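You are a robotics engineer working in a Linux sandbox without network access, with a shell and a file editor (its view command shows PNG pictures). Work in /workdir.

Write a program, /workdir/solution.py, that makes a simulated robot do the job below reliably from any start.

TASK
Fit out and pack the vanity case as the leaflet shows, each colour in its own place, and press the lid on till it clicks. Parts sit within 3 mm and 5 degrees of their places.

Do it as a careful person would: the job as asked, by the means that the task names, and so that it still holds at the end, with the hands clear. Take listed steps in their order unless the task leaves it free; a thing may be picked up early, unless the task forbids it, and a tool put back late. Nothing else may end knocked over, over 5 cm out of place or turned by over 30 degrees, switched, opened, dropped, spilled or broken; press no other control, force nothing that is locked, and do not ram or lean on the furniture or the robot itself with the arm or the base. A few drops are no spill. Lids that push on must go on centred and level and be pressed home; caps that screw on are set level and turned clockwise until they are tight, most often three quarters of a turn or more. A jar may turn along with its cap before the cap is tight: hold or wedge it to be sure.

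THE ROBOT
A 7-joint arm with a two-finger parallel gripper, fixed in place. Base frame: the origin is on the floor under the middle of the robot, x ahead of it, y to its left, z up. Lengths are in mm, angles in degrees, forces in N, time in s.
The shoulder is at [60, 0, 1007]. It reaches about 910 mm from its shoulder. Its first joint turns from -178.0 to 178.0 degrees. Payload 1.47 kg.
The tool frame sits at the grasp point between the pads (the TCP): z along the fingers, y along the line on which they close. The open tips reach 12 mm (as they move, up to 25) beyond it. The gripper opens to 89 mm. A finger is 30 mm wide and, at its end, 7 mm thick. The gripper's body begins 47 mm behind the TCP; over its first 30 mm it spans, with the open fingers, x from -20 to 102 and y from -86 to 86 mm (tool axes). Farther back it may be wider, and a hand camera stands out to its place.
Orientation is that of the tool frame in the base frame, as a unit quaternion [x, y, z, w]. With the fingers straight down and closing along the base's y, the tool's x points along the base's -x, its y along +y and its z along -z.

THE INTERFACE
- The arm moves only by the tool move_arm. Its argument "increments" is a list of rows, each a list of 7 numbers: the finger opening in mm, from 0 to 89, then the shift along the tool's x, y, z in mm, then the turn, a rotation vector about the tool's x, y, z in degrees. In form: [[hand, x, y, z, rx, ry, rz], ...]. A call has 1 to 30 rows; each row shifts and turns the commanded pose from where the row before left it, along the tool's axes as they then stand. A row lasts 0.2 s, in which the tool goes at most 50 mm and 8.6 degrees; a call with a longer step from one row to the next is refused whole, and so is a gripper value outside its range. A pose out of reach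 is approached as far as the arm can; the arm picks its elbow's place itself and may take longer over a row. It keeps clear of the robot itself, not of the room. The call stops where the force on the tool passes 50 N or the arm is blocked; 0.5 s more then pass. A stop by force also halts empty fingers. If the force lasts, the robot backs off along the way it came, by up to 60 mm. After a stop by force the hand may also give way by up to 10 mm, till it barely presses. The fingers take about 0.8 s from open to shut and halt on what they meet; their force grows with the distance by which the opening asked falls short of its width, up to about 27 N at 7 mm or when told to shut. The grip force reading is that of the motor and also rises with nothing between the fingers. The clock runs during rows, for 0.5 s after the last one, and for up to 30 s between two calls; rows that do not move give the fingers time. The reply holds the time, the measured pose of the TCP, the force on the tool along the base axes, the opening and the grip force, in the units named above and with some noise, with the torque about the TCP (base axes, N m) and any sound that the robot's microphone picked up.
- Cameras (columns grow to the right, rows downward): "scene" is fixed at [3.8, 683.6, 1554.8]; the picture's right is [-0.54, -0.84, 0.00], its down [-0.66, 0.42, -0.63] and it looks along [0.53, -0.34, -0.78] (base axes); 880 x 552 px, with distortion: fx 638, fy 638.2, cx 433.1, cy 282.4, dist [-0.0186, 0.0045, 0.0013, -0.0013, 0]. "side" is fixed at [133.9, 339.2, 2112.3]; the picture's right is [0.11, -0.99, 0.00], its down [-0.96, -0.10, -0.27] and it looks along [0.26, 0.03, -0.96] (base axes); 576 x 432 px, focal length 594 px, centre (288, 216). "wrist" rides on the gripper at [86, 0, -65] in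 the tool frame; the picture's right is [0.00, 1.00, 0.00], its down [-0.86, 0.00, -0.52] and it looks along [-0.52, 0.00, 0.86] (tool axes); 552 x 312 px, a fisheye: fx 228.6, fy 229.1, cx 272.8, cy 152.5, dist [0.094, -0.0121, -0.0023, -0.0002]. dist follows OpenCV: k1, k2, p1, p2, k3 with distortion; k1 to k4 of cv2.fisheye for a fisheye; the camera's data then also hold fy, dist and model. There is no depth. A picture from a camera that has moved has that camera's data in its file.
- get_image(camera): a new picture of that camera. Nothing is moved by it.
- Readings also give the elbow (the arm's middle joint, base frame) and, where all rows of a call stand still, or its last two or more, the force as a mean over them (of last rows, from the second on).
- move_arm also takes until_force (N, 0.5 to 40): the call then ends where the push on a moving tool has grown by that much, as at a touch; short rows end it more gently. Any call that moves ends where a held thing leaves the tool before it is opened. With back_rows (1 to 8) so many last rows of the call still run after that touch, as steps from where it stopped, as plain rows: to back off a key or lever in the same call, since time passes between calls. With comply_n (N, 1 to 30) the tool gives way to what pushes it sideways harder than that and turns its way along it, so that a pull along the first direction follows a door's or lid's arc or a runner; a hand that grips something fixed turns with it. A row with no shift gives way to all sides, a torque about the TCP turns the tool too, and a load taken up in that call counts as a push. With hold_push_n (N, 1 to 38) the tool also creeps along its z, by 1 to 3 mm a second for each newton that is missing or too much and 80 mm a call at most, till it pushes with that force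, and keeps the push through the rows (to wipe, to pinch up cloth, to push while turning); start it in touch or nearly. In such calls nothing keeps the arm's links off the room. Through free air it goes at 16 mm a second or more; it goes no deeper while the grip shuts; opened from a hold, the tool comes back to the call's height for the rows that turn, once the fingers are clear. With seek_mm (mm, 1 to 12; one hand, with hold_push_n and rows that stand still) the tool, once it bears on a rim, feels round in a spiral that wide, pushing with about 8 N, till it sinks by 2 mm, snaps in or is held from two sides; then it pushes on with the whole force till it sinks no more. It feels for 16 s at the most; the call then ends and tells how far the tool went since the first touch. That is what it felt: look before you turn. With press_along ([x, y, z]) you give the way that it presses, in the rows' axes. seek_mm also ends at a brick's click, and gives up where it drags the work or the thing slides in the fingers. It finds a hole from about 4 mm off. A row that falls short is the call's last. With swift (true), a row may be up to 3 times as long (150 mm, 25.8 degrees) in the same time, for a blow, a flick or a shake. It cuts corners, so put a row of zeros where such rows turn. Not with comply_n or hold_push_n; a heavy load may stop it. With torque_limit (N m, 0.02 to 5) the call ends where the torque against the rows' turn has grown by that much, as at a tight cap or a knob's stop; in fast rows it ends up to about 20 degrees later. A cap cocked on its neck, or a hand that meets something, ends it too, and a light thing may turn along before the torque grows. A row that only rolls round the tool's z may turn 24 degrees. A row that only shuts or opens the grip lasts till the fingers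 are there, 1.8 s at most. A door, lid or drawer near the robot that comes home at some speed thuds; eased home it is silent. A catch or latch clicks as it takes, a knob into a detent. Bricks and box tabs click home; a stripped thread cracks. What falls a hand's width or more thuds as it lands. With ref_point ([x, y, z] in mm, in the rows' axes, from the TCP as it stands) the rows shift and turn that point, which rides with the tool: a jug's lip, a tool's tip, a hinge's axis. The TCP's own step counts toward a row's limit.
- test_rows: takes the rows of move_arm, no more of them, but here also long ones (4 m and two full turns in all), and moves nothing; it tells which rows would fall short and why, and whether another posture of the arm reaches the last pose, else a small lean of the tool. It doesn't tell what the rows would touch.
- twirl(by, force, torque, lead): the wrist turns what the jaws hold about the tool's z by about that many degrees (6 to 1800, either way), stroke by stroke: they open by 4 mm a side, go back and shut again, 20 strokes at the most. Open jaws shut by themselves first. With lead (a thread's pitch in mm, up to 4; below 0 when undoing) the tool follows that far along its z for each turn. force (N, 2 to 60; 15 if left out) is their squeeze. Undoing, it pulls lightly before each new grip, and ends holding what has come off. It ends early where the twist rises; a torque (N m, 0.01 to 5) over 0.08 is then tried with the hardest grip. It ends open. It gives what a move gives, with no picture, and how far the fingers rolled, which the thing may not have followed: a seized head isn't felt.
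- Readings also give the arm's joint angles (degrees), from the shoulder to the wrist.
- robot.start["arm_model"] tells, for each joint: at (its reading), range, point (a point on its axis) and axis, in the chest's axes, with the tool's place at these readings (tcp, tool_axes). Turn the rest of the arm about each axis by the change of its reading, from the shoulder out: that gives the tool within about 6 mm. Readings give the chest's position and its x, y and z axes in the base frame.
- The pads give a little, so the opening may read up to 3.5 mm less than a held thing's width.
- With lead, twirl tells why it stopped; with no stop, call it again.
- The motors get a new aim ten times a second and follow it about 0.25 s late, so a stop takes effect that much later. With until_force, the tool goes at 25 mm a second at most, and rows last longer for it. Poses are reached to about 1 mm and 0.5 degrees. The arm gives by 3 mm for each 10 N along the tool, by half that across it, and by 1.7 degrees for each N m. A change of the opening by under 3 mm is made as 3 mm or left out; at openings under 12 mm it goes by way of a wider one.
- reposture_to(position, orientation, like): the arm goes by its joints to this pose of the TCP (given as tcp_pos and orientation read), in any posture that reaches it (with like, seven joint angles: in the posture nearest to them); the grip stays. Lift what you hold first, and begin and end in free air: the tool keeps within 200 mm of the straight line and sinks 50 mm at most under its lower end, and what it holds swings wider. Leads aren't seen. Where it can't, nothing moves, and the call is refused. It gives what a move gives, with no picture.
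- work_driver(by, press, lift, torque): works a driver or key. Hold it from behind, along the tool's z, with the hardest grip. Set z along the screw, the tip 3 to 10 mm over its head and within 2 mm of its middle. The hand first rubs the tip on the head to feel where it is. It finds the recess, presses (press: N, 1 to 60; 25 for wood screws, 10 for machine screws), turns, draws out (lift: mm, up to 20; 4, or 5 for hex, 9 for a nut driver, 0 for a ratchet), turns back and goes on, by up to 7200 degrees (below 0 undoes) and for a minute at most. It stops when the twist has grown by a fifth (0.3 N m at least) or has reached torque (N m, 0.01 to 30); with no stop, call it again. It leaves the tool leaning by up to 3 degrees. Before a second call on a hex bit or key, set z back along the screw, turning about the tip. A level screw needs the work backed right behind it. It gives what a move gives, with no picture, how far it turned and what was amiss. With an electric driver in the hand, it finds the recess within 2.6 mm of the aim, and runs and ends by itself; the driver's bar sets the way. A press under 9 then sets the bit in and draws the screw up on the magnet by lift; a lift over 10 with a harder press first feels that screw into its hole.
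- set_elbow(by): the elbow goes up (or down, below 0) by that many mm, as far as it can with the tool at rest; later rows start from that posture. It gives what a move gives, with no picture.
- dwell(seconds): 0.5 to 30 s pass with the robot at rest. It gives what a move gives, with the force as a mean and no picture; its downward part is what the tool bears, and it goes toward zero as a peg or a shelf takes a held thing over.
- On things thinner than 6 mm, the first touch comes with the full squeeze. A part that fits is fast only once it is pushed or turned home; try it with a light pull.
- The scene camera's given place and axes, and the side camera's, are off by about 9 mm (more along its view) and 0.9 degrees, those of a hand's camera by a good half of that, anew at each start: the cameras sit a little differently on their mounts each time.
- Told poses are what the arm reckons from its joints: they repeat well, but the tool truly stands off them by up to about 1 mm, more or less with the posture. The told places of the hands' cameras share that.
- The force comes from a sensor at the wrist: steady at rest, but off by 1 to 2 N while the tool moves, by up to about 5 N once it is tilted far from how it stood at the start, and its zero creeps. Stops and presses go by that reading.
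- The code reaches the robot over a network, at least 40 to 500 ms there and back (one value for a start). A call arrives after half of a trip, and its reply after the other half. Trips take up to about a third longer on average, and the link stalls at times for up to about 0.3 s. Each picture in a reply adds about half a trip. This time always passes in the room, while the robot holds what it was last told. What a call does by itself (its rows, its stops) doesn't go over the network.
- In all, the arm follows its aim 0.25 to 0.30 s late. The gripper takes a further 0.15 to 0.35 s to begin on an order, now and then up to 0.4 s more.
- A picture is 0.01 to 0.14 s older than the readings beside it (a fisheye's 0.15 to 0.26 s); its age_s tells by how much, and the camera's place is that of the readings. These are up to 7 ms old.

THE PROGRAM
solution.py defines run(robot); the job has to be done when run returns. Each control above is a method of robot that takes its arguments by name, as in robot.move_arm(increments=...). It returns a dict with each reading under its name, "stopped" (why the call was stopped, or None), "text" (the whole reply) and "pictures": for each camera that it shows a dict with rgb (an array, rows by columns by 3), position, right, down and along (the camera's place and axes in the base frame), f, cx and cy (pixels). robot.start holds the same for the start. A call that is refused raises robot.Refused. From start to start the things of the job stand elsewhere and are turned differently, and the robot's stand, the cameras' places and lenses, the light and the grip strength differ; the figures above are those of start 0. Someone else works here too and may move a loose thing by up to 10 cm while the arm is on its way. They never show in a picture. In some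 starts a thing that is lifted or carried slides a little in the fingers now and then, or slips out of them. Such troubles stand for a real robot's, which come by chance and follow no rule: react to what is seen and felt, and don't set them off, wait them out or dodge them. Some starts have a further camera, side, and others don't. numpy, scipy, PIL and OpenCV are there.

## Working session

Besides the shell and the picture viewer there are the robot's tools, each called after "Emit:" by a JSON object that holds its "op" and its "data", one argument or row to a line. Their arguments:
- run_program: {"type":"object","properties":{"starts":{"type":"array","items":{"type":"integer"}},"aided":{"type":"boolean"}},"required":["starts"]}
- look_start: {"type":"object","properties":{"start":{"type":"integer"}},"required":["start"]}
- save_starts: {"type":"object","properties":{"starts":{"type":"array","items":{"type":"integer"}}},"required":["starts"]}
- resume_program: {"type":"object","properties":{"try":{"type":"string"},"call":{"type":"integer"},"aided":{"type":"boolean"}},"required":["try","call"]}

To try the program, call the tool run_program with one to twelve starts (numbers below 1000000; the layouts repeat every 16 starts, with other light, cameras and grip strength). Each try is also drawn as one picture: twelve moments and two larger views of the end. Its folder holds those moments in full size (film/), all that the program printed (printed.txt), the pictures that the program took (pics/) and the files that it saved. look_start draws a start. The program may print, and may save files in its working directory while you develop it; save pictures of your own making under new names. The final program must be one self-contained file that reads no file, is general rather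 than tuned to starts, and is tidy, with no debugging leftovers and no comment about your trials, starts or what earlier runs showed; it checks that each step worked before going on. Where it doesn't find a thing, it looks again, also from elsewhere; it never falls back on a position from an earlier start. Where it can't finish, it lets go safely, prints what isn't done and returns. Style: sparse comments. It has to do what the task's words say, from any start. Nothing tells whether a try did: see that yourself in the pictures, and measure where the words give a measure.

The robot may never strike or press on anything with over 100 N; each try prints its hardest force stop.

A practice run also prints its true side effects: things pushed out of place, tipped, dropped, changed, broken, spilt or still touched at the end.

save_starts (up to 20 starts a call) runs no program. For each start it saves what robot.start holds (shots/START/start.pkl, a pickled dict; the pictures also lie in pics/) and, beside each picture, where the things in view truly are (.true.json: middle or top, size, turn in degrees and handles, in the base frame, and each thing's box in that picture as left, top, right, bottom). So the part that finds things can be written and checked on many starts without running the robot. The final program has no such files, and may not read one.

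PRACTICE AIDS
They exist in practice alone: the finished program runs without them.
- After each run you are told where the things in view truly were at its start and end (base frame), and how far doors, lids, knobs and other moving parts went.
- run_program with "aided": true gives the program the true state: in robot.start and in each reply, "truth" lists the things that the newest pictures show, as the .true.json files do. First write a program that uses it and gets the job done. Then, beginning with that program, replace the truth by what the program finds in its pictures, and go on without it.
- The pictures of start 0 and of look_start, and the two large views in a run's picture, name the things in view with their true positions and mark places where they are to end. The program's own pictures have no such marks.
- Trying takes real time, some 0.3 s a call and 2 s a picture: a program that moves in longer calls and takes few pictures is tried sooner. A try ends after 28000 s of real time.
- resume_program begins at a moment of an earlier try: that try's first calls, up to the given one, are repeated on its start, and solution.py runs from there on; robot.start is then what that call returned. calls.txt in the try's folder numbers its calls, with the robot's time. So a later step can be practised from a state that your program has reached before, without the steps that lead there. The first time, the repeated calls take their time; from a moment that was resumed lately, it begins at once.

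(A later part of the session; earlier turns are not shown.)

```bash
            note("miss", miss[:3, 3], rotvec(miss))  #D
            if np.linalg.norm(miss[:3, 3]) < 0.3 and np.linalg.norm(rotvec(miss)) < 0.12:
                break
            self.go(T)

    def wait(self, seconds=0.5):
''')
open(p,'w').write(s)
E
cat > src/d_plan.py <<'E'


# ---------------------------------------------------------------- choosing grips

NEVER = float("inf")


class Grip:
    """The tool's pose on a thing, which it pinches at a point that lies depth behind the fingertips."""

    def __init__(self, at, depth, width, heading, pitch=0.0, roll=0.0, cost=0.0):
        R = downward(heading, pitch, roll)
        self.T = pose(at + (depth - fingertip(width)) * R[:, 2], R)
        self.pinch, self.width, self.cost = (fingertip(width) - depth) * Z, width, cost


def both_ways(*values):
    return sorted({s * value for value in values for s in (-1, 1)})


def grips_for(thing):
    leans, steep = both_ways(0, 6, 12, 18, 25), both_ways(35, 45, 55, 90)
    if thing.kind == "divider":
        return [Grip((x, 0, 32), 10, 3, 0, pitch, cost=abs(x) / 40) for x in both_ways(0, 24, 48) for pitch in leans]
    if thing.kind == "bottle":
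        return [Grip((0, 0, 42), 9, 16, 0, pitch) for pitch in leans + steep] + [Grip((0, 0, 14), 5, 32, 0, p, cost=1) for p in (-90, 90)]
    if thing.kind == "pot":
        return ([Grip((0, 0, z), depth, 40, 0, pitch, cost=cost) for z, depth, cost in ((39, 9, 0), (43, 6, 0.8)) for pitch in leans]
                + [Grip((0, 0, 34), 8, 40, 0, pitch) for pitch in steep])
    if thing.kind == "compact":
        return [Grip((0, 0, z), 4, 56, 0, pitch, cost=cost) for z, cost in ((10, 0), (12, 0.3), (14, 1.2)) for pitch in leans]
    if thing.kind == "lipstick":
        return [Grip((0, 0, z), 4, width, heading + flip, pitch, cost=cost + extra)
                for z, cost in ((9, 0), (12, 0.3), (15, 1.2)) for width, heading, extra in ((20, 0, 0), (74, 90, 1.5))
                for flip in (0, 180) for pitch in leans]
    if thing.kind == "tray":
        return [Grip((0, 0, 26), 8, 8, heading, pitch) for heading in (-90, 90) for pitch in leans + [-32, 32]]
    return [Grip((0, 0, 62), 9, 12, 0, pitch, roll) for pitch in leans + [-32, 32] for roll in leans + [-32, 32]]


def equivalents(thing, T):
    """Poses that serve as well as T, each with a cost. A lipstick may be taken or left tipped on an edge."""
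    if thing.kind == "lipstick":
        return [(T @ turned(np.eye(4), tip * X, -10 * np.sign(tip) * Y), (tip / 7) ** 2) for tip in both_ways(0, 6, 12)]
    spins = range(0, 360, 15) if thing.round else (0,) if thing.kind == "tray" else (0, 180)
    return [(T @ pose(R=rot(Z * spin)), 0.0) for spin in spins]


def upmost(thing, T):
    """The same pose of a symmetric thing, with its axes turned as nearly upward as they go."""
    if thing.round:
        return T @ pose(R=rot(Z * bearing(T[2]))) if angle_between(T[:3, 2], Z) > 8 else T
    if thing.kind == "lipstick":
        return max((T @ turned(np.eye(4), a * X, thing.middle) for a in (0, 90, 180, 270)), key=lambda A: A[2, 2])
    return T


@functools.cache
def hand_points(opening):
    """Points on each finger and on the rest of the hand, with the margin that each group needs."""
    hand = hand_solid(opening)
    finger = (np.abs(hand.middle[:, 0]) < 1) & (hand.middle[:, 2] > -15)
    groups = [(hand[finger & (s * hand.middle[:, 1] > 0)], 3, 0.5) for s in (-1, 1)] + [(hand[~finger], 10, 4.0)]
    found = []
    for solid, spacing, margin in groups:
        P = np.vstack([solid.skin(spacing)[0], solid.creases(spacing)[0]])
        found.append((P[solid.distances(P).min(1) > -0.1], margin))
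    return found


def clearance(T, opening, world):
    gap = 10.0
    for points, margin in hand_points(opening):
        points = apply(T, points)
        near = world.near(points, gap + margin)
        if len(near):
            gap = min(gap, near.distances(points).min() - margin)
    return gap


def way_out(T):
    """The way up along which the pads slide past a thing."""
    return unit(Z - T[2, 1] * T[:3, 1])


class Stop:
    """One end of a move: where the thing is, the tool on it, and how wide the fingers open there."""

    def __init__(self, T, grip, cost):
        self.T, self.tool, self.cost, self.opening = T, T @ grip.T, cost, None


class Planner:
    def __init__(self, arm, thing, world):
        self.arm, self.thing, self.world = arm, thing, world
        self.refused = []

    def strain(self, T):
        """What a pose of the tool costs the arm."""
        slack, lean = self.arm.slack(T), angle_between(T[:3, 2], -Z)
        if slack < 4 or lean > 62 or abs(T[2, 1]) > 0.6:
            return NEVER
        twist = abs(self.arm.twist(T))
        if twist > 140 or any(np.linalg.norm(T[:3, 3] - A[:3, 3]) < 20 and np.linalg.norm(rotvec(T @ inv(A))) < 20 for A in self.refused):
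            return NEVER
        return (max(25 - slack, 0) / 12) ** 2 + (max(twist - 80, 0) / 45) ** 2 + (lean / 25) ** 2

    def crowding(self, T, width, picking):
        """What the nearness of other things costs, and the opening that does best."""
        closed = clearance(T, width, self.world)
        world = self.world + self.thing.solid.at(self.thing.T) if picking else self.world
        steps = (0,) if abs(T[2, 1]) < 0.05 and not picking else (0, 15, 30)
        best = NEVER, None
        for extra, cost in ((18, 0), (12, 0.1), (7, 0.3)) if picking else ((9, 0), (4, 0.4)):
            if closed < 0.6 or cost + max(6 / closed - 1, 0) >= best[0]:
                break
            opening = int(np.clip(width + extra, 14, 89))
            gap = min(closed, *(clearance(shifted(T, step * way_out(T)), opening, world) for step in steps))
            if gap >= 0.6:
                best = min(best, (cost + max(6 / gap - 1, 0), opening), key=lambda option: option[0])
        return best

    def stops(self, grip, poses):
        found = [Stop(T, grip, cost + self.strain(T @ grip.T)) for T, cost in poses]
        return sorted((stop for stop in found if stop.cost < NEVER), key=lambda stop: stop.cost)

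    def best_stop(self, grip, stops, picking, limit=NEVER):
        best = None
        for stop in stops:
            if stop.cost >= limit:
                break
            cost, stop.opening = self.crowding(stop.tool, grip.width, picking)
            stop.cost += cost
            if stop.cost < limit:
                best, limit = stop, stop.cost
        return best

    def best(self, goals, limit=NEVER):
        """The cheapest grip with its pick and its put, for a move to one of the goals (poses with costs)."""
        thing, options, best = self.thing, [], None
        sources = equivalents(thing, upmost(thing, thing.T))
        for grip in grips_for(thing):
            picks = self.stops(grip, sources)
            puts = self.stops(grip, goals) if picks else []
            if puts:
                options.append((grip.cost + picks[0].cost + puts[0].cost, grip, picks, puts))
        for least, grip, picks, puts in sorted(options, key=lambda option: option[0]):
            if least >= limit:
                break
            pick = self.best_stop(grip, picks, True, limit - grip.cost - puts[0].cost)
            put = pick and self.best_stop(grip, puts, False, limit - grip.cost - pick.cost)
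            if put:
                best, limit = (grip, pick, put), grip.cost + pick.cost + put.cost
        note("plan", thing.name, limit, best and (best[0].cost, best[1].cost, best[2].cost, best[1].opening, best[2].opening))  #D
        return best

    def free_places(self, bench, near):
        """Poses with costs in which the thing could be set down on the board."""
        thing, goals = self.thing, []
        obstacles = self.world[~np.isin(self.world.paint, ("board", "table"))].at(inv(bench))
        grid = np.array(list(itertools.product(range(-340, 341, 20), range(-200, 91, 20), [0])))
        distance = np.linalg.norm(apply(bench, grid) - near, axis=1)
        ways = [(rot(Z * heading), abs(wrap(heading) if thing.kind != "lid" else wrap(2 * heading) / 2) / 60)
                for heading in ((0,) if thing.round else range(0, 360, 45))]
        if thing.kind in ("bottle", "pot") and thing.tilt() > 45:
            ways.append((rot(Y * 90), 12))
        for R, cost in ways:
            outline = thing.corners @ R.T
            lift = -outline[:, 2].min() * Z * (R[2, 2] < 0.5)
            outline = outline[np.linspace(0, len(outline) - 1, 60).astype(int)] + lift
            points = grid[:, None] + outline
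            inside = np.minimum(365 - np.abs(points[..., 0]), 170 - np.abs(points[..., 1] + 60)).min(1)
            room = np.array([obstacles.distances(P).min() if edge > 3 else 0 for P, edge in zip(points, inside)])
            costs = np.where(room > 8, np.maximum(60 - room, 0) / 15 + np.maximum(40 - inside, 0) / 20 + distance / 400, NEVER)
            for _ in range(6 if thing.round else 2):
                k = costs.argmin()
                if costs[k] < NEVER:
                    goals += [(T, cost + costs[k]) for T, extra in equivalents(thing, bench @ pose(grid[k] + lift, R)) if not extra]
                costs[np.linalg.norm(grid - grid[k], axis=1) < 70] = NEVER
        return goals
E
cat > src/e_scene.py <<'E'


# ---------------------------------------------------------------- keeping track of things

FOUND, STILL_THERE, GONE = 0.85, 0.7, 0.4
SURVEY = [(330, -70), (220, -200), (110, -70), (0, -200), (-110, -70), (-220, -200), (-330, -70)]
SECOND_SURVEY = [(-420, -200), (-330, 20), (-280, -140), (-120, -230), (0, 0), (120, -230), (280, -140), (330, 20), (400, -200)]


class Scene:
    def __init__(self, arm):
        self.arm = arm
        self.case = Thing("case", "case", case_solid(), ["pink"], None)
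        self.things = list(leaflet_steps())
        self.bench = self.fixtures = self.cast = None
        self.error = np.zeros(6)

    def world(self, *without):
        return union([self.fixtures] + [thing.solid.at(thing.T) for thing in [self.case, *self.things]
                                        if thing.T is not None and thing not in without])

    def overhead(self, T, load=None):
        """T, raised till the hand and the points that it carries pass over everything."""
        points = np.vstack([group[::5] for group, _ in hand_points(60)] + ([] if load is None else [load[1]]))
        level = WORK_HEIGHTS[1] + 120 if self.case.T is None else 22 + max(
            apply(thing.T, thing.corners)[:, 2].max() for thing in [self.case, *self.things]
            if thing.T is not None and (load is None or thing is not load[0]))
        for _ in range(2):
            T = self.arm.within_reach(shifted(T, max(level - apply(T, points)[:, 2].min(), 0) * Z))
        return T

    def travel(self, goal, load=None, opening=None):
        """Goes up, and across to above the goal."""
        arm = self.arm
        start, end = self.overhead(arm.T, load), self.overhead(goal, load)
        speed = dict(step=40, turn=8) if load is None else dict(step=22, turn=5.5)
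        if start[2, 3] > arm.T[2, 3] + 3:
            arm.go(start, step=speed["step"] * 0.6, turn=4)
        if opening is not None:
            arm.opening = opening
        arm.go((end, arm.twist(end)), **speed)

    def picture(self):
        view = View(self.arm.robot.get_image(camera="wrist")["pictures"]["wrist"], self.arm.T, self.arm.width)
        view.mount(self.error)
        view.balance(self.cast)
        keep(self, view)  #D
        return view

    def look_from(self, eye, heading, pitch, roll=0.0):
        R = downward(heading, pitch, roll)
        try:
            self.travel(pose(eye - R @ CAMERA[:3, 3], R), opening=0.0)
        except Trouble as trouble:
            if "out of reach" not in str(trouble):
                raise
        return self.picture()

    def survey(self, spots, height=290):
        return [self.look_from(apply(self.bench, (x, y, height)), bearing(self.bench[:3, 1]), 31) for x, y in spots]

    def close_views(self, point, offsets=((-50, 30), (50, -20)), height=180):
        heading = bearing(self.bench[:3, 1])
        return [self.look_from(point + self.bench[:3, :3] @ (x, y, height), heading, 25, -x / 5) for x, y in offsets]

    def find_case(self):
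        """Finds the case, and from it the hand camera's true mounting and colour cast."""
        arm, case = self.arm, self.case
        views = [View(picture, *((arm.T, arm.width) if camera == "wrist" else ()))
                 for camera, picture in arm.robot.start["pictures"].items()]
        spots = [T[:3, 3] for _, T in guess_case(case, views) if np.linalg.norm(T[:2, 3] - arm.shoulder[:2]) < 850][:3]
        spots += [arm.shoulder * [1, 1, 0] + rot(Z * a) @ (600, 0, np.mean(WORK_HEIGHTS)) for a in (35, 65, 0, -35, -65)]
        for spot in spots:
            case.T = None
            heading = arm.outward(spot)
            view = self.look_from(spot + rot(Z * heading) @ (-50, 0, 330), heading, 25)
            for score, T in guess_case(case, [view])[:1]:
                note("case guess", score)  #D
                if score > 0.8 and self.measure_case(T, view):
                    return
        raise Trouble("the case was not found")

    def measure_case(self, T, view):
        case = self.case
        case.T = T if T[:3, 1] @ (T[:3, 3] - self.arm.shoulder) > 0 else T @ pose(R=rot(Z * 180))
        views = [view] + [self.look_from(apply(case.T, eye), bearing(case.T[:3, 0]) + heading, pitch, roll)
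                          for eye, heading, pitch, roll in (((-60, -70, 260), 180, 20, -15), ((0, 20, 230), 90, 10, 0),
                                                            ((60, -70, 260), 0, 20, 15))]
        error, quality = calibrate(case, views, bench_solid().at(case.T), np.zeros(6), (10, 8, 6, 4, 2.5, 1.5, 1, 1))
        note("calibrated", error, quality, case.T[:3, 3])  #D
        if quality > 0.5:
            self.error, self.bench, self.fixtures, self.first_views = error, case.T, bench_solid().at(case.T), views
        return quality > 0.5

    def take_stock(self):
        views = self.first_views + self.survey(SURVEY)
        self.error, _ = calibrate(self.case, views, self.fixtures, self.error, (2.5, 1.5, 1, 1))
        self.bench, self.fixtures = self.case.T, bench_solid().at(self.case.T)
        self.cast = np.median([view.cast for view in views], axis=0)
        for view in views:
            view.balance(self.cast)
        order = ["divider", "pot", "bottle", "lid", "tray", "compact", "orange", "black", "silver"]
        wanted = sorted(self.things, key=lambda thing: next(k for k, word in enumerate(order) if word in thing.name))
        wanted = [thing for thing in wanted if not self.locate(thing, views)]
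        if wanted:
            views += self.survey(SECOND_SURVEY, 230)
            for thing in wanted:
                self.locate(thing, views, effort=2)
        self.tell_black_from_silver(views)

    def tell_black_from_silver(self, views):
        pair = [thing for thing in self.things if thing.name.split()[0] in ("black", "silver") and thing.T is not None]
        tops = [apply(upmost(thing, thing.T), [(x, 0, 20) for x in (-28, -15, 10, 28)]) for thing in pair]
        light = [np.median([sample(view.tones, view.project(top))[:, 0] for view in best_views(views, top[2], 4)] or [0]) for top in tops]
        note("silver, black", np.array(light))  #D
        if len(pair) == 2 and light[0] < light[1] - 0.1:
            pair[0].T, pair[1].T = pair[1].T, pair[0].T

    def locate(self, thing, views, effort=1):
        """Searches the views for a thing. True if it was found."""
        search = Search(thing, views, self.world(thing), self.bench)
        starts = [] if thing.T is None else [thing.T]
        if thing.kind == "divider":
            x, y, _ = HOLDERS[thing.name.split()[0]]
            starts.append(self.bench @ pose((x, y, 0)))
        fits = [search.rate(T, best_views(views, thing.centre(T), 4), give=(5, 5, 2, 2, 2, 5)) for T in starts]
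        if not any(fit.merit > (STILL_THERE if thing.kind == "divider" else 1.1) for fit in fits):
            fits += search.run(effort)
        best = max(fits, key=lambda fit: fit.merit, default=None)
        note("locate", thing.name, np.array([fit.merit for fit in fits]), best and truth_error(self, thing, best.T))  #D
        thing.lost = best is None or best.merit < (STILL_THERE if thing.kind == "divider" else FOUND)
        if not thing.lost:
            thing.T = best.T
        return not thing.lost

    def find(self, thing, near=None):
        """Looks for a thing about a point, then all over the bench."""
        views = []
        if near is not None:
            near = np.append(near[:2], self.bench[2, 3] + 30)
            for offsets, height in ((((-50, 30), (50, -20)), 180), (((90, 50), (0, -80), (-90, -30)), 220)):
                views += self.close_views(near, offsets, height)
                if self.locate(thing, views, effort=2):
                    return
        for spots, height in ((SURVEY, 290), (SECOND_SURVEY, 230)):
            views += self.survey(spots, height)
            if self.locate(thing, views, effort=3):
                return
        raise Trouble(f"the {thing.name} was not found")

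    def recheck(self, thing, view, least):
        """False if the view shows that the thing has left its place. Refines that place otherwise."""
        fit = Search(thing, [view], self.world(thing), self.bench).rate(thing.T, [view], give=(3, 3, 0.2, 0.2, 0.2, 4))
        shift = mismatch(thing, fit.T, thing.T)
        if least > GONE or fit.merit < 0.6:  #D
            note("recheck", thing.name, fit.merit, fit.quality, fit.count, shift, truth_error(self, thing, fit.T))  #D
        if least > GONE and fit.merit > least and shift < 4:
            thing.T = fit.T
            return True
        return least <= GONE and (fit.count < 25 or fit.merit > least)

    def neighbours_moved(self, point, view, busy):
        """Marks as lost what no longer stands near a point. True if there is any such thing."""
        moved = [thing for thing in self.things
                 if thing is not busy and thing.T is not None and not thing.done and not thing.lost
                 and np.linalg.norm(thing.centre() - point) < 150 + thing.size.max() / 2
                 and self.in_plain_sight(thing, view, busy) and not self.recheck(thing, view, GONE)]
        for thing in moved:
            thing.lost = True
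        return moved

    def in_plain_sight(self, thing, view, busy):
        points = apply(thing.T, thing.corners[::max(1, len(thing.corners) // 30)])
        depth = self.world(thing).cast(view.eye, unit(points - view.eye))[0]
        seen = (depth > np.linalg.norm(points - view.eye, axis=1) - 3) & (sample(view.open(), view.project(points), nearest=True) > 0)
        return seen.mean() > 0.8

    def refit_case(self, views):
        """Follows the case, and what it holds, as it shifts between its stops."""
        case = self.case
        fit = Fit(case, case.T, views, self.world(case), give=(2, 2, 0.7, 0.08, 0.08, 0.7), reaches=(2.5, 1.5, 1, 1))
        note("case", fit.quality, fit.count, (inv(self.bench) @ fit.T)[:3, 3], rotvec(inv(self.bench) @ fit.T))  #D
        if fit.quality > 0.4 and fit.count > 30:
            for thing in self.things:
                if thing.done:
                    thing.T = fit.T @ inv(case.T) @ thing.T
            case.T = fit.T

    def misplacement(self, thing):
        """How far a thing is from its place, in mm and in degrees."""
        T, place = upmost(thing, thing.T), self.case.T @ thing.place
        if thing.round:
            angle = angle_between(T[:3, 2], place[:3, 2])
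        else:
            angle = min(np.linalg.norm(rotvec(T @ inv(A))) for A, cost in equivalents(thing, place) if not cost)
        return np.linalg.norm(thing.centre(T) - thing.centre(place)), angle
E
cat > src/f_pack.py <<'E'


# ---------------------------------------------------------------- the job

TOUCHED = "the force on the tool changed"
RIM = 70.0


class Packer:
    def __init__(self, robot):
        self.arm = Arm(robot)
        self.scene = Scene(self.arm)
        self.held = self.grip = None

    def load(self):
        return self.held, apply(inv(self.grip.T), self.held.corners)

    def work(self):
        scene = self.scene
        scene.find_case()
        scene.take_stock()
        for thing in scene.things:
            if thing.T is not None and self.precarious(thing):
                self.persist(self.secure, thing, 3)
        for thing in scene.things:
            if not self.persist(self.fit, thing, 9):
                raise Trouble(f"the {thing.name} could not be put in its place")
            print(f"{thing.name}: in place")

    def persist(self, step, thing, attempts):
        """Repeats a step till it reports success."""
        for _ in range(attempts):
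            try:
                if step(thing):
                    return True
            except Trouble as trouble:
                print(f"{thing.name}: {trouble}")
                self.recover(thing)
        return False

    def precarious(self, thing):
        return thing.kind in ("lipstick", "compact") and angle_between(upmost(thing, thing.T)[:3, 2], Z) > 10 \
            and apply(inv(self.scene.bench), thing.centre())[1] < -210

    def secure(self, thing):
        """Moves a thing that teeters at the table's edge onto the board."""
        if thing.lost:
            self.scene.find(thing, thing.centre())
        return not self.precarious(thing) or self.move(thing, home=False) is not None

    def fit(self, thing):
        scene = self.scene
        if thing.lost:
            scene.find(thing, None if thing.T is None else thing.centre())
        if not self.in_place(thing) and self.move(thing, home=True):
            self.inspect(thing)
        thing.done = self.in_place(thing)
        return thing.done

    def in_place(self, thing):
        distance, angle = self.scene.misplacement(thing)
        return not thing.lost and distance < 2.0 and angle < 3.5 and (thing.kind != "lid" or "snap" in self.arm.heard)

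    def inspect(self, thing):
        scene = self.scene
        views = scene.close_views(thing.centre())
        scene.refit_case(views)
        fit = Fit(thing, thing.T, views, scene.world(thing), give=(5, 5, 2, 1.5, 1.5, 5), reaches=(4, 2.5, 1.5, 1, 1))
        thing.T, thing.lost = fit.T, fit.quality < 0.4
        note("inspect", thing.name, fit.quality, fit.count, (inv(scene.case.T) @ fit.T)[:3, 3] - thing.place[:3, 3],  #D
             np.array(scene.misplacement(thing)), truth_error(scene, thing, fit.T))  #D

    def homes(self, thing):
        return equivalents(thing, self.scene.case.T @ thing.place)

    def plan(self, thing, home):
        """A grip, a pick and a put that the arm can follow, and whether the put is the thing's place or only a halt."""
        arm, scene = self.arm, self.scene
        planner = Planner(arm, thing, scene.world(thing))
        halts = None
        for _ in range(12):
            steep = thing.kind in ("bottle", "pot") and thing.tilt() > 45
            plan = planner.best(self.homes(thing), limit=16) if home and not steep else None
            direct = plan is not None
            if not direct:
                halts = planner.free_places(scene.bench, thing.centre()) if halts is None else halts
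                plan = planner.best(halts)
            if plan is None:
                break
            way = []
            for stop in plan[1:]:
                above = scene.overhead(stop.tool)
                way += [(above, arm.twist(above)), stop.tool, above]
                if not arm.can_follow(way):
                    note("refused", stop is plan[1])  #D
                    planner.refused.append(stop.tool)
                    break
            else:
                return (*plan, direct)
        raise Trouble("there is no way to grip it")

    def move(self, thing, home):
        """Takes a thing to its place (True) or to a halt on the board (False). None if it has to be found anew."""
        scene = self.scene
        grip, pick, put, direct = self.plan(thing, home)
        scene.travel(pick.tool, opening=pick.opening)
        view, before = scene.picture(), thing.T
        if not scene.recheck(thing, view, STILL_THERE):
            scene.find(thing, thing.centre())
            if mismatch(thing, thing.T, before) > 3:
                print(f"{thing.name}: it has moved")
                return None
            scene.travel(pick.tool, opening=pick.opening)
        elif self.refind(scene.neighbours_moved(thing.centre(), view, thing)):
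            return None
        self.take(thing, grip, self.follow(thing, before) @ pick.tool)
        return self.deliver(thing, put, direct)

    def refind(self, things):
        moved = False
        for thing in things:
            before = thing.T
            try:
                self.scene.find(thing, thing.centre())
            except Trouble:
                continue
            moved = True
            note("refound", thing.name, mismatch(thing, before, thing.T))  #D
        return moved

    def follow(self, thing, before):
        """The motion that took a thing from an earlier pose to its present one, without a round thing's spin."""
        if not thing.round:
            return thing.T @ inv(before)
        return shifted(turned(np.eye(4), swing(before[:3, 2], thing.T[:3, 2]), thing.centre(before)), thing.centre() - thing.centre(before))

    def take(self, thing, grip, tool):
        arm = self.arm
        near = arm.within_reach(shifted(tool, 30 * way_out(tool)), slack=3)
        arm.go(arm.within_reach(shifted(near, 12 * Z), slack=3), step=20, turn=4)
        arm.go(near, tool, step=5, turn=2, ease=False, until_force=6)
        miss = inv(tool) @ arm.T
        arm.grip(0)
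        note("take", thing.name, "width", arm.width, "miss", miss[:3, 3], rotvec(miss), "force", arm.force)  #D
        if not grip.width - 4 < arm.width < grip.width + 3 or arm.width < 1.2:
            arm.grip(max(arm.width, grip.width) + 12)
            raise Trouble("the fingers did not close on it")
        grip.T = grip.T @ pose(miss[:3, 3] * [1, 0, 1], rot(rotvec(miss) * Y))
        self.held, self.grip, self.held_width = thing, grip, arm.width
        arm.go(arm.within_reach(shifted(arm.T, self.depth(thing) * Z), about=thing.centre(), slack=3), step=6, turn=2)

    def depth(self, thing):
        """How far a thing has to rise straight before it may swing."""
        x, y, z = apply(inv(self.scene.case.T), thing.T[:3, 3])
        return max(RIM + 5 - z, 22) if abs(x) < 110 and abs(y) < 75 else 22

    def check_hold(self, view):
        """Measures how the thing now sits in the fingers."""
        arm, thing, grip = self.arm, self.held, self.grip
        if abs(arm.width - self.held_width) > 1.5 and arm.width < 0.6 * self.held_width:
            raise Trouble("it slipped out of the fingers")
        thing.T = arm.T @ inv(grip.T)
        world, pinch = self.scene.world(thing), apply(arm.T, grip.pinch)
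        give = (1.0, 0.15, 1.5, 2.0 if thing.kind == "lid" else 0.15, 3.0, 0.2)
        fit = Fit(thing, thing.T, [view], world, give, axes=arm.T[:3, :3], about=pinch, reaches=(6, 4, 2.5, 1.5, 1, 1))
        slip = inv(arm.T) @ fit.T @ grip.T
        note("hold", fit.quality, fit.count, apply(slip, grip.pinch) - grip.pinch, rotvec(slip), "width", arm.width,  #D
             truth_error(self.scene, thing, fit.T))  #D
        if fit.quality > 0.35:
            thing.T = fit.T
            grip.T = inv(fit.T) @ arm.T

    def deliver(self, thing, put, home):
        arm, scene = self.arm, self.scene
        goal = inv(scene.case.T) @ put.T
        aside = -50 * scene.case.T[:3, 1] * (home and thing.kind in ("tray", "lid"))
        scene.travel(shifted(put.tool, aside), self.load())
        view = scene.picture()
        self.check_hold(view)
        if home:
            scene.refit_case([view])
            put.T = scene.case.T @ goal
        scene.travel(put.T @ self.grip.T, self.load())
        lower = {"divider": self.slot_in, "tray": self.nest, "lid": self.nest}.get(thing.kind) if home else None
        (lower or self.set_down)(put.T)
        self.release(put.opening)
        thing.T = put.T
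        return home

    def holding_at(self, T, rise=0.0):
        """The tool's pose that holds the thing some way above T."""
        T = shifted(T, rise * Z)
        return self.arm.within_reach(T @ self.grip.T, about=T[:3, 3], slack=2)

    def height_over(self, T):
        return (self.arm.T @ inv(self.grip.T))[2, 3] - T[2, 3]

    def feel(self, T, rise, step, force):
        """Lowers the thing to some way above T. True if it touched first."""
        stopped = self.arm.move(self.holding_at(T, rise), step=step, turn=2, ease=False, until_force=force)
        note("feel", rise, stopped and stopped[:30], "height", self.height_over(T), "force", self.arm.force, self.arm.moment)  #D
        if stopped and TOUCHED not in stopped:
            raise Trouble(f"the arm stopped: {stopped}")
        return bool(stopped)

    def set_down(self, T):
        self.held.T = T
        self.arm.settle(self.holding_at(T, min(self.depth(self.held), self.height_over(T))), step=15, turn=4)
        if self.feel(T, 4, 5, 5) and self.height_over(T) > 7:
            raise Trouble("it met something on its way down")
        self.feel(T, -0.8, 0.8, 3)

    def slot_in(self, T):
        """Passes a divider through the rim askew, where it has room at both ends, then squares it over its grooves."""
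        rim = RIM - self.held.place[2, 3]
        askew = turned(T, -16 * np.sign(self.arm.present_twist()) * Z, T[:3, 3])
        self.arm.go(self.holding_at(askew, rim + 8), step=15, turn=5)
        if self.feel(askew, rim - 13, 3, 5):
            raise Trouble("it met the rim")
        self.arm.go(self.holding_at(T, rim - 13), turn=2.5)
        if self.feel(T, 4, 3, 8) and self.height_over(T) > 25:
            raise Trouble("it missed its grooves")
        self.feel(T, 0, 1, 5)

    def nest(self, T):
        """Lowers the tray into the case or the lid over the tray, edging away from where it catches."""
        arm, lid = self.arm, self.held.kind == "lid"
        axes = self.scene.case.T[:3, :3]
        for _ in range(6):
            arm.settle(self.holding_at(T, 14), step=10, turn=3)
            force, moment = arm.force, arm.moment
            if not self.feel(T, 2.5, 1, 3.5) or self.height_over(T) < 4:
                break
            push = max(arm.force[2] - force[2], 1)
            lever = np.cross(Z, arm.moment - moment) * 1000 / push + arm.T[:3, 3] - T[:3, 3]
            x, y, _ = lever @ axes
            note("caught at", x, y, push)  #D
            away = -np.array([np.sign(x) * (abs(x) > 75), np.sign(y) * (abs(y) > 40), 0])
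            T = shifted(T, axes @ away * (-0.7 if lid else 0.7))
        else:
            raise Trouble("it would not go in")
        if not lid:
            self.feel(T, -1, 0.8, 4)
            return
        arm.heard = ""
        for rise in (-1.5, -4, -7):
            self.feel(T, rise, 0.8, 15)
            if "snap" in arm.heard:
                return
        raise Trouble("it did not click")

    def release(self, opening):
        arm = self.arm
        arm.grip(opening)
        self.held = None
        arm.go(arm.within_reach(shifted(arm.T, 32 * way_out(arm.T)), slack=2), step=8, turn=2)

    def recover(self, thing):
        """Frees the hand after a failed step and marks the thing to be looked for."""
        arm = self.arm
        arm.wait()
        thing.lost = True
        if self.held and arm.width > 0.6 * self.held_width:
            try:
                self.put_aside()
                return
            except Trouble as trouble:
                print(f"{thing.name}: {trouble}")
        if self.held:
            thing.T = arm.T @ inv(self.grip.T)
            self.held = None
            arm.grip(max(arm.width + 8, 14))
        arm.move(arm.within_reach(shifted(arm.T, 32 * way_out(arm.T)), slack=2), step=8, turn=2)

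    def put_aside(self):
        arm, scene, thing, grip = self.arm, self.scene, self.held, self.grip
        thing.T = arm.T @ inv(grip.T)
        arm.go(self.holding_at(thing.T, self.depth(thing)), step=6, turn=2)
        planner = Planner(arm, thing, scene.world(thing))
        put = planner.best_stop(grip, planner.stops(grip, planner.free_places(scene.bench, thing.centre())), False)
        if put is None:
            raise Trouble("there is no room to set it down")
        self.deliver(thing, put, False)

    def withdraw(self):
        arm = self.arm
        above = self.scene.overhead(arm.T)
        arm.move(above, step=20)
        arm.move(arm.within_reach(shifted(above, 60 * Z - 80 * unit((above[:3, 3] - arm.shoulder) * [1, 1, 0]))))


def run(robot):
    packer = Packer(robot)
    try:
        packer.work()
    except (Trouble, robot.Refused) as trouble:
        print(f"Stopped: {trouble}")
    except Exception:  #D
        import traceback; print(traceback.format_exc())  #D
    packer.withdraw()
    left = [thing.name for thing in packer.scene.things if not thing.done]
    print(f"Not done: {', '.join(left)}" if left else "The case is packed and its lid has clicked home.")
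    dump(packer)  #D
E
sed -i 's/^        self.done = False$/        self.done, self.lost = False, True/' src/b1_models.py
cat > dev/tail.py <<'E'


import pickle, time, inspect as _inspect
LOG, NOTES, ARM = [], [], []
np.set_printoptions(suppress=True, linewidth=200, precision=2)
def note(*a):
    f = lambda x: f"{x:.2f}" if isinstance(x, (float, np.floating)) else "(" + " ".join(map(f, x)) + ")" if isinstance(x, tuple) else str(x)
    clock = ARM[0].reply.get("clock", 0) if ARM else 0
    NOTES.append(f"{clock:6.1f} p{len(LOG) - 1:<3} " + " ".join(map(f, a)))
def truth_of(th, truth):
    w = th.name.split()
    key = {'bottle': w[0] + ' mini', 'pot': w[0] + ' travel', 'lipstick': w[0] + ' square', 'tray': 'tray', 'compact': 'compact', 'lid': 'case lid', 'divider': ' '.join(w[-2:]), 'case': 'xx'}[th.kind]
    c = [t for t in truth if key in t['name']]
    if th.T is not None: c.sort(key=lambda t: np.linalg.norm(th.centre() - t['centre']))
    return c[0] if c else None
def truth_error(scene, th, T):
    truth = TRUTH[0]
    if not truth: return ""
    old, th.T = th.T, T
    t = truth_of(th, truth); th.T = old
    if not t: return "unseen"
    return f"err {((th.centre(T) - t['centre']) @ scene.bench[:3, :3]).round(1)} yaw {wrap(bearing(T[:3, 0]) - t['yaw']):.0f} tilt {t.get('tilt', 0)}"
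TRUTH, LAST = [None], [None]
def keep(scene, view):
    LOG.append(dict(pic=LAST[0], T=scene.arm.T, width=scene.arm.width, truth=TRUTH[0], clock=scene.arm.reply.get('clock'), error=scene.error, cast=scene.cast,
                    bench=scene.bench, case=scene.case.T, things=[(t.T, t.done) for t in scene.things], tag=[f.function for f in _inspect.stack(0)[2:5]]))
def dump(packer):
    for l in LOG: l['pic'] = dict(l['pic'], rgb=cv2.imencode('.png', np.asarray(l['pic']['rgb']))[1])
    pickle.dump(LOG, open('log.pkl', 'wb'))
    open('notes.txt', 'w').write("\n".join(NOTES) + f"\ncpu {time.process_time():.0f}\n")
class Spy:
    def __init__(self, robot): self.r = robot
    def __getattr__(self, k): return getattr(self.r, k)
    def get_image(self, **k):
        q = self.r.get_image(**k); LAST[0] = q['pictures'][k['camera']]; TRUTH[0] = q.get('truth'); return q
    def move_arm(self, **k):
        q = self.r.move_arm(**k)
        if q.get('heard') or (q['stopped'] and 'changed' not in q['stopped']) or 'out of reach' in q['text']: note('REPLY', q['stopped'], q.get('heard'), q['grip_width'], np.array(q['tcp_pos']), 'out of reach' in q['text'])
        return q
_run, _init, _print = run, Arm.__init__, print
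def print(*a):
    note('PRINT', *a)
    if 'in place' not in a[0]: _print(*a)
def _spy_init(self, robot): _init(self, robot); ARM[:] = [self]
Arm.__init__ = _spy_init
def run(robot): _run(Spy(robot))
E
cat > build.sh <<'E'
#!/bin/bash
cd /workdir
if [ "$1" = final ]; then cat src/*.py | grep -v '#D$' > solution.py; else cat src/*.py dev/tail.py > solution.py; fi
python3 -c "import ast;ast.parse(open('/workdir/solution.py').read())" && wc -l solution.py
E
chmod +x build.sh; ./build.sh
python3 - <<'E'
p='/workdir/dev/lib.py'; s=open(p).read()
s=s.replace("sorted(glob.glob('/workdir/src/*.py')))","sorted(glob.glob('/workdir/src/*.py'))+['/workdir/dev/tail.py'])")
s=s.replace("from sol import *","from sol import *\nimport sol\nprint=sol._print")
s=s.replace("def truth_of(th,truth):","def truth_of0(th,truth):").replace("t=truth_of(th,log","t=truth_of0(th,log")
open(p,'w').write(s)
E
cat > dev/p1.py <<'E'
from lib import *
import json
def layout(i):
    st=pickle.load(open(f'/workdir/shots/{i}/start.pkl','rb'))
    tr={ (t['name'],tuple(t['centre'])):t for f in glob.glob(f'/workdir/shots/{i}/pics/*.true.json') for t in (lambda j: j if isinstance(j,list) else j['things'])(json.load(open(f)))}
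    tr=list(tr.values()); ld=[t for t in tr if 'long div' in t['name']][0]
    return st,tr,pose([ld['centre'][0], ld['centre'][1], 758], rot(Z*ld['yaw'])) @ pose([0,120,0])
class R:
    Refused=KeyError
    def test_rows(self,**k): return dict(text='every row is in reach')
if __name__=='__main__':
  for k in map(int,sys.argv[1].split(',')):
    log,V,case=prepared(RUNS[k]); V=V[:10]; st,tr,C=layout(int(RUNS[k][9:])%16)
    r=R(); r.start=st; P=Packer(r); S=P.scene; S.case.T=S.bench=case.T; S.first_views=V; S.survey=lambda *a:[]; S.fixtures=bench_solid().at(case.T)
    S.error=pickle.load(open(f'/workdir/runs/{RUNS[k]}/cal.pkl','rb'))[0]
    S.take_stock(); print(RUNS[k],[t.name for t in S.things if t.lost],[t.name for t in S.things if P.precarious(t)])
    for th in S.things:
        for n in range(3):
            t=time.time()
            try: g,a,b,direct=P.plan(th,True)
            except Trouble as e: print('  ',th.name,e); break
            d=lambda s:f'cost {s.cost:.1f} open {s.opening} lean {angle_between(s.tool[:3,2],-Z):.0f} tw {P.arm.twist(s.tool):.0f} sl {P.arm.slack(s.tool):.0f}'
            if len(sys.argv)>2 or a.cost+b.cost+g.cost>4.5 or not direct: print('  ',th.name[:12],g.width,g.cost,'|',d(a),'|',d(b),'' if direct else apply(inv(C),b.T[:3,3]).round(),f'{time.time()-t:.1f}s')
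            th.T=b.T if not direct else S.case.T@th.place
            if direct: break
        th.T=S.case.T@th.place
E
python3 dev/p1.py 0,3 v
```

```text
1653 solution.py
009_start16 [] []
   long divider 3 0.0 | cost 0.8 open 21 lean 7 tw -80 sl 150 | cost 0.8 open 14 lean 6 tw -81 sl 15  0.6s
   left short d 3 0.6 | cost 0.0 open 21 lean 1 tw -89 sl 175 | cost 0.0 open 14 lean 0 tw 6 sl 39  0.1s
   right short  3 0.6 | cost 0.0 open 21 lean 1 tw -73 sl 152 | cost 0.0 open 14 lean 0 tw 12 sl 28  0.1s
   red bottle 16 0.0 | cost 0.2 open 34 lean 11 tw -71 sl 201 | cost 0.2 open 25 lean 12 tw 33 sl 28  0.2s
   purple bottl 16 0.0 | cost 0.2 open 34 lean 11 tw -78 sl 102 | cost 0.2 open 25 lean 12 tw -22 sl 26  0.1s
   teal bottle 16 0.0 | cost 0.2 open 34 lean 11 tw -82 sl 94 | cost 0.7 open 25 lean 12 tw -1 sl 17  0.1s
   green pot 40 0 | cost 0.0 open 58 lean 1 tw 75 sl 226 | cost 2.6 open 44 lean 0 tw -42 sl 52  0.7s
   blue pot 40 0 | cost 0.0 open 58 lean 2 tw -68 sl 191 | cost 2.6 open 44 lean 0 tw -36 sl 45  0.6s
   yellow pot 40 0 | cost 0.0 open 58 lean 2 tw -72 sl 232 | cost 2.6 open 44 lean 0 tw -30 sl 30  0.6s
   tray 8 0.0 | cost 0.2 open 26 lean 12 tw -11 sl 36 | cost 0.2 open 17 lean 12 tw 9 sl 60  0.1s
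   silver lipst 20 1.2 | cost 3.4 open 27 lean 7 tw -73 sl 221 | cost 2.1 open 24 lean 6 tw -85 sl 24  2.7s
   orange lipst 20 1.2 | cost 0.0 open 38 lean 1 tw -15 sl 64 | cost 1.5 open 29 lean 6 tw -85 sl 41  0.5s
   black lipsti 20 1.2 | cost 0.0 open 38 lean 2 tw -60 sl 128 | cost 5.0 open 29 lean 12 tw -86 sl 26  0.8s
   compact 56 1.2 | cost 0.0 open 74 lean 5 tw -33 sl 58 | cost 2.1 open 65 lean 6 tw -2 sl 24  1.0s
   lid 12 0.0 | cost 1.2 open 30 lean 28 tw -61 sl 25 | cost 1.2 open 21 lean 28 tw -79 sl 115  0.1s
009_start20 [] ['compact']
   long divider 3 0.0 | cost 0.9 open 21 lean 2 tw -78 sl 187 | cost 0.0 open 14 lean 0 tw -81 sl 59  0.3s
   left short d 3 0.6 | cost 0.0 open 21 lean 1 tw -89 sl 224 | cost 0.0 open 14 lean 0 tw 7 sl 87  0.1s
   right short  3 0.6 | cost 0.0 open 21 lean 0 tw -72 sl 201 | cost 0.0 open 14 lean 0 tw 13 sl 76  0.1s
   red bottle 16 0.0 | cost 0.0 open 34 lean 1 tw -50 sl 128 | cost 0.0 open 25 lean 0 tw -42 sl 31  0.1s
   purple bottl 16 0.0 | cost 0.0 open 34 lean 1 tw -72 sl 145 | cost 0.0 open 25 lean 0 tw -36 sl 23  0.1s
   teal bottle 16 0.0 | cost 0.1 open 34 lean 6 tw -76 sl 120 | cost 0.1 open 25 lean 6 tw -46 sl 29  0.1s
   green pot 40 0 | cost 0.0 open 58 lean 1 tw -38 sl 289 | cost 2.6 open 44 lean 0 tw 49 sl 101  0.7s
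   blue pot 40 0.0 | cost 3.5 open 58 lean 37 tw 54 sl 61 | cost 5.7 open 49 lean 55 tw 23 sl 337 [-178. -119.    0.] 0.5s
   blue pot 40 0 | cost 0.0 open 58 lean 0 tw 22 sl 182 | cost 2.6 open 44 lean 0 tw -35 sl 93  0.7s
   yellow pot 40 0 | cost 0.0 open 58 lean 1 tw -60 sl 231 | cost 2.6 open 44 lean 0 tw -29 sl 77  0.7s
   tray 8 0.0 | cost 0.0 open 26 lean 0 tw -12 sl 30 | cost 0.0 open 17 lean 0 tw 9 sl 52  0.0s
   silver lipst 20 1.2 | cost 0.9 open 27 lean 1 tw -53 sl 52 | cost 2.2 open 24 lean 6 tw 95 sl 72  1.4s
   orange lipst 20 1.2 | cost 0.0 open 38 lean 1 tw -9 sl 242 | cost 0.4 open 29 lean 0 tw 95 sl 59  0.4s
   black lipsti 20 1.2 | cost 0.9 open 38 lean 10 tw -83 sl 300 | cost 2.1 open 24 lean 6 tw -85 sl 45  1.8s
   compact 56 1.2 | cost 1.3 open 74 lean 29 tw -72 sl 206 | cost 0.7 open 65 lean 0 tw -76 sl 42  1.0s
   lid 12 0.0 | cost 0.5 open 30 lean 17 tw -61 sl 25 | cost 0.5 open 21 lean 17 tw -79 sl 107  0.1s
```

Emit:
{"op": "run_program", "data": {
  "starts": [20],
  "aided": true
}}

```text
start 20: the program ran to its end; ended at 1318 s after 640 calls; force stops 0; side effects: none; picture: runs/011_start20/film.png
truly, at the start (base frame, mm): long divider middle [513.0, 301.0, 778.0], turned -45.0 degrees; short divider middle [430.0, 328.0, 778.0], turned -45.0 degrees; short divider middle [540.0, 218.0, 778.0], turned -45.0 degrees; red mini polish bottle middle [345.0, 522.0, 785.0], turned -73.0 degrees; purple mini polish bottle middle [421.0, 443.0, 785.0], turned -101.0 degrees; teal mini polish bottle middle [280.0, 569.0, 785.0], turned -89.0 degrees; green travel pot middle [298.0, 365.0, 782.0], turned 165.0 degrees; blue travel pot middle [168.0, 537.0, 759.0], turned -137.0 degrees; yellow travel pot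 middle [280.0, 443.0, 782.0], turned -45.0 degrees; lift-out tray middle [438.0, 582.0, 775.0], turned -45.0 degrees; black square lipstick middle [442.0, 272.0, 768.0], turned -47.0 degrees; orange square lipstick middle [519.0, 146.0, 768.0], turned -172.0 degrees; silver square lipstick middle [713.0, 154.0, 768.0], turned 140.0 degrees; bronzer compact middle [651.0, -13.0, 760.0], turned 176.0 degrees; vanity case lid middle [794.0, 226.0, 793.0], turned -45.0 degrees
truly, at the end (base frame, mm): long divider middle [599.0, 386.0, 783.0], turned -45.0 degrees; short divider middle [575.0, 411.0, 783.0], turned -135.0 degrees; short divider middle [624.0, 361.0, 783.0], turned 45.0 degrees; red mini polish bottle middle [574.0, 459.0, 790.0], turned -140.0 degrees; purple mini polish bottle middle [625.0, 410.0, 790.0], turned -94.0 degrees; teal mini polish bottle middle [672.0, 360.0, 790.0], turned -52.0 degrees; green travel pot middle [526.0, 410.0, 787.0], turned 74.0 degrees; blue travel pot middle [575.0, 363.0, 787.0], turned 153.0 degrees; yellow travel pot middle [624.0, 313.0, 787.0], turned -124.0 degrees; lift-out tray middle [599.0, 385.0, 837.0], turned -45.0 degrees; black square lipstick middle [442.0, 272.0, 768.0], turned -47.0 degrees; orange square lipstick middle [519.0, 146.0, 768.0], turned -172.0 degrees; silver square lipstick middle [532.0, 393.0, 834.0], turned -45.0 degrees; bronzer compact middle [684.0, 46.0, 766.0], turned -166.0 degrees; vanity case lid middle [794.0, 226.0, 793.0], turned -45.0 degrees; vanity case work board middle [556.0, 344.0, 755.0], turned -45.0 degrees
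teal bottle: it met something on its way down
teal bottle: it met something on its way down
Stopped: the silver lipstick could not be put in its place
Not done: silver lipstick, orange lipstick, black lipstick, compact, lid
```

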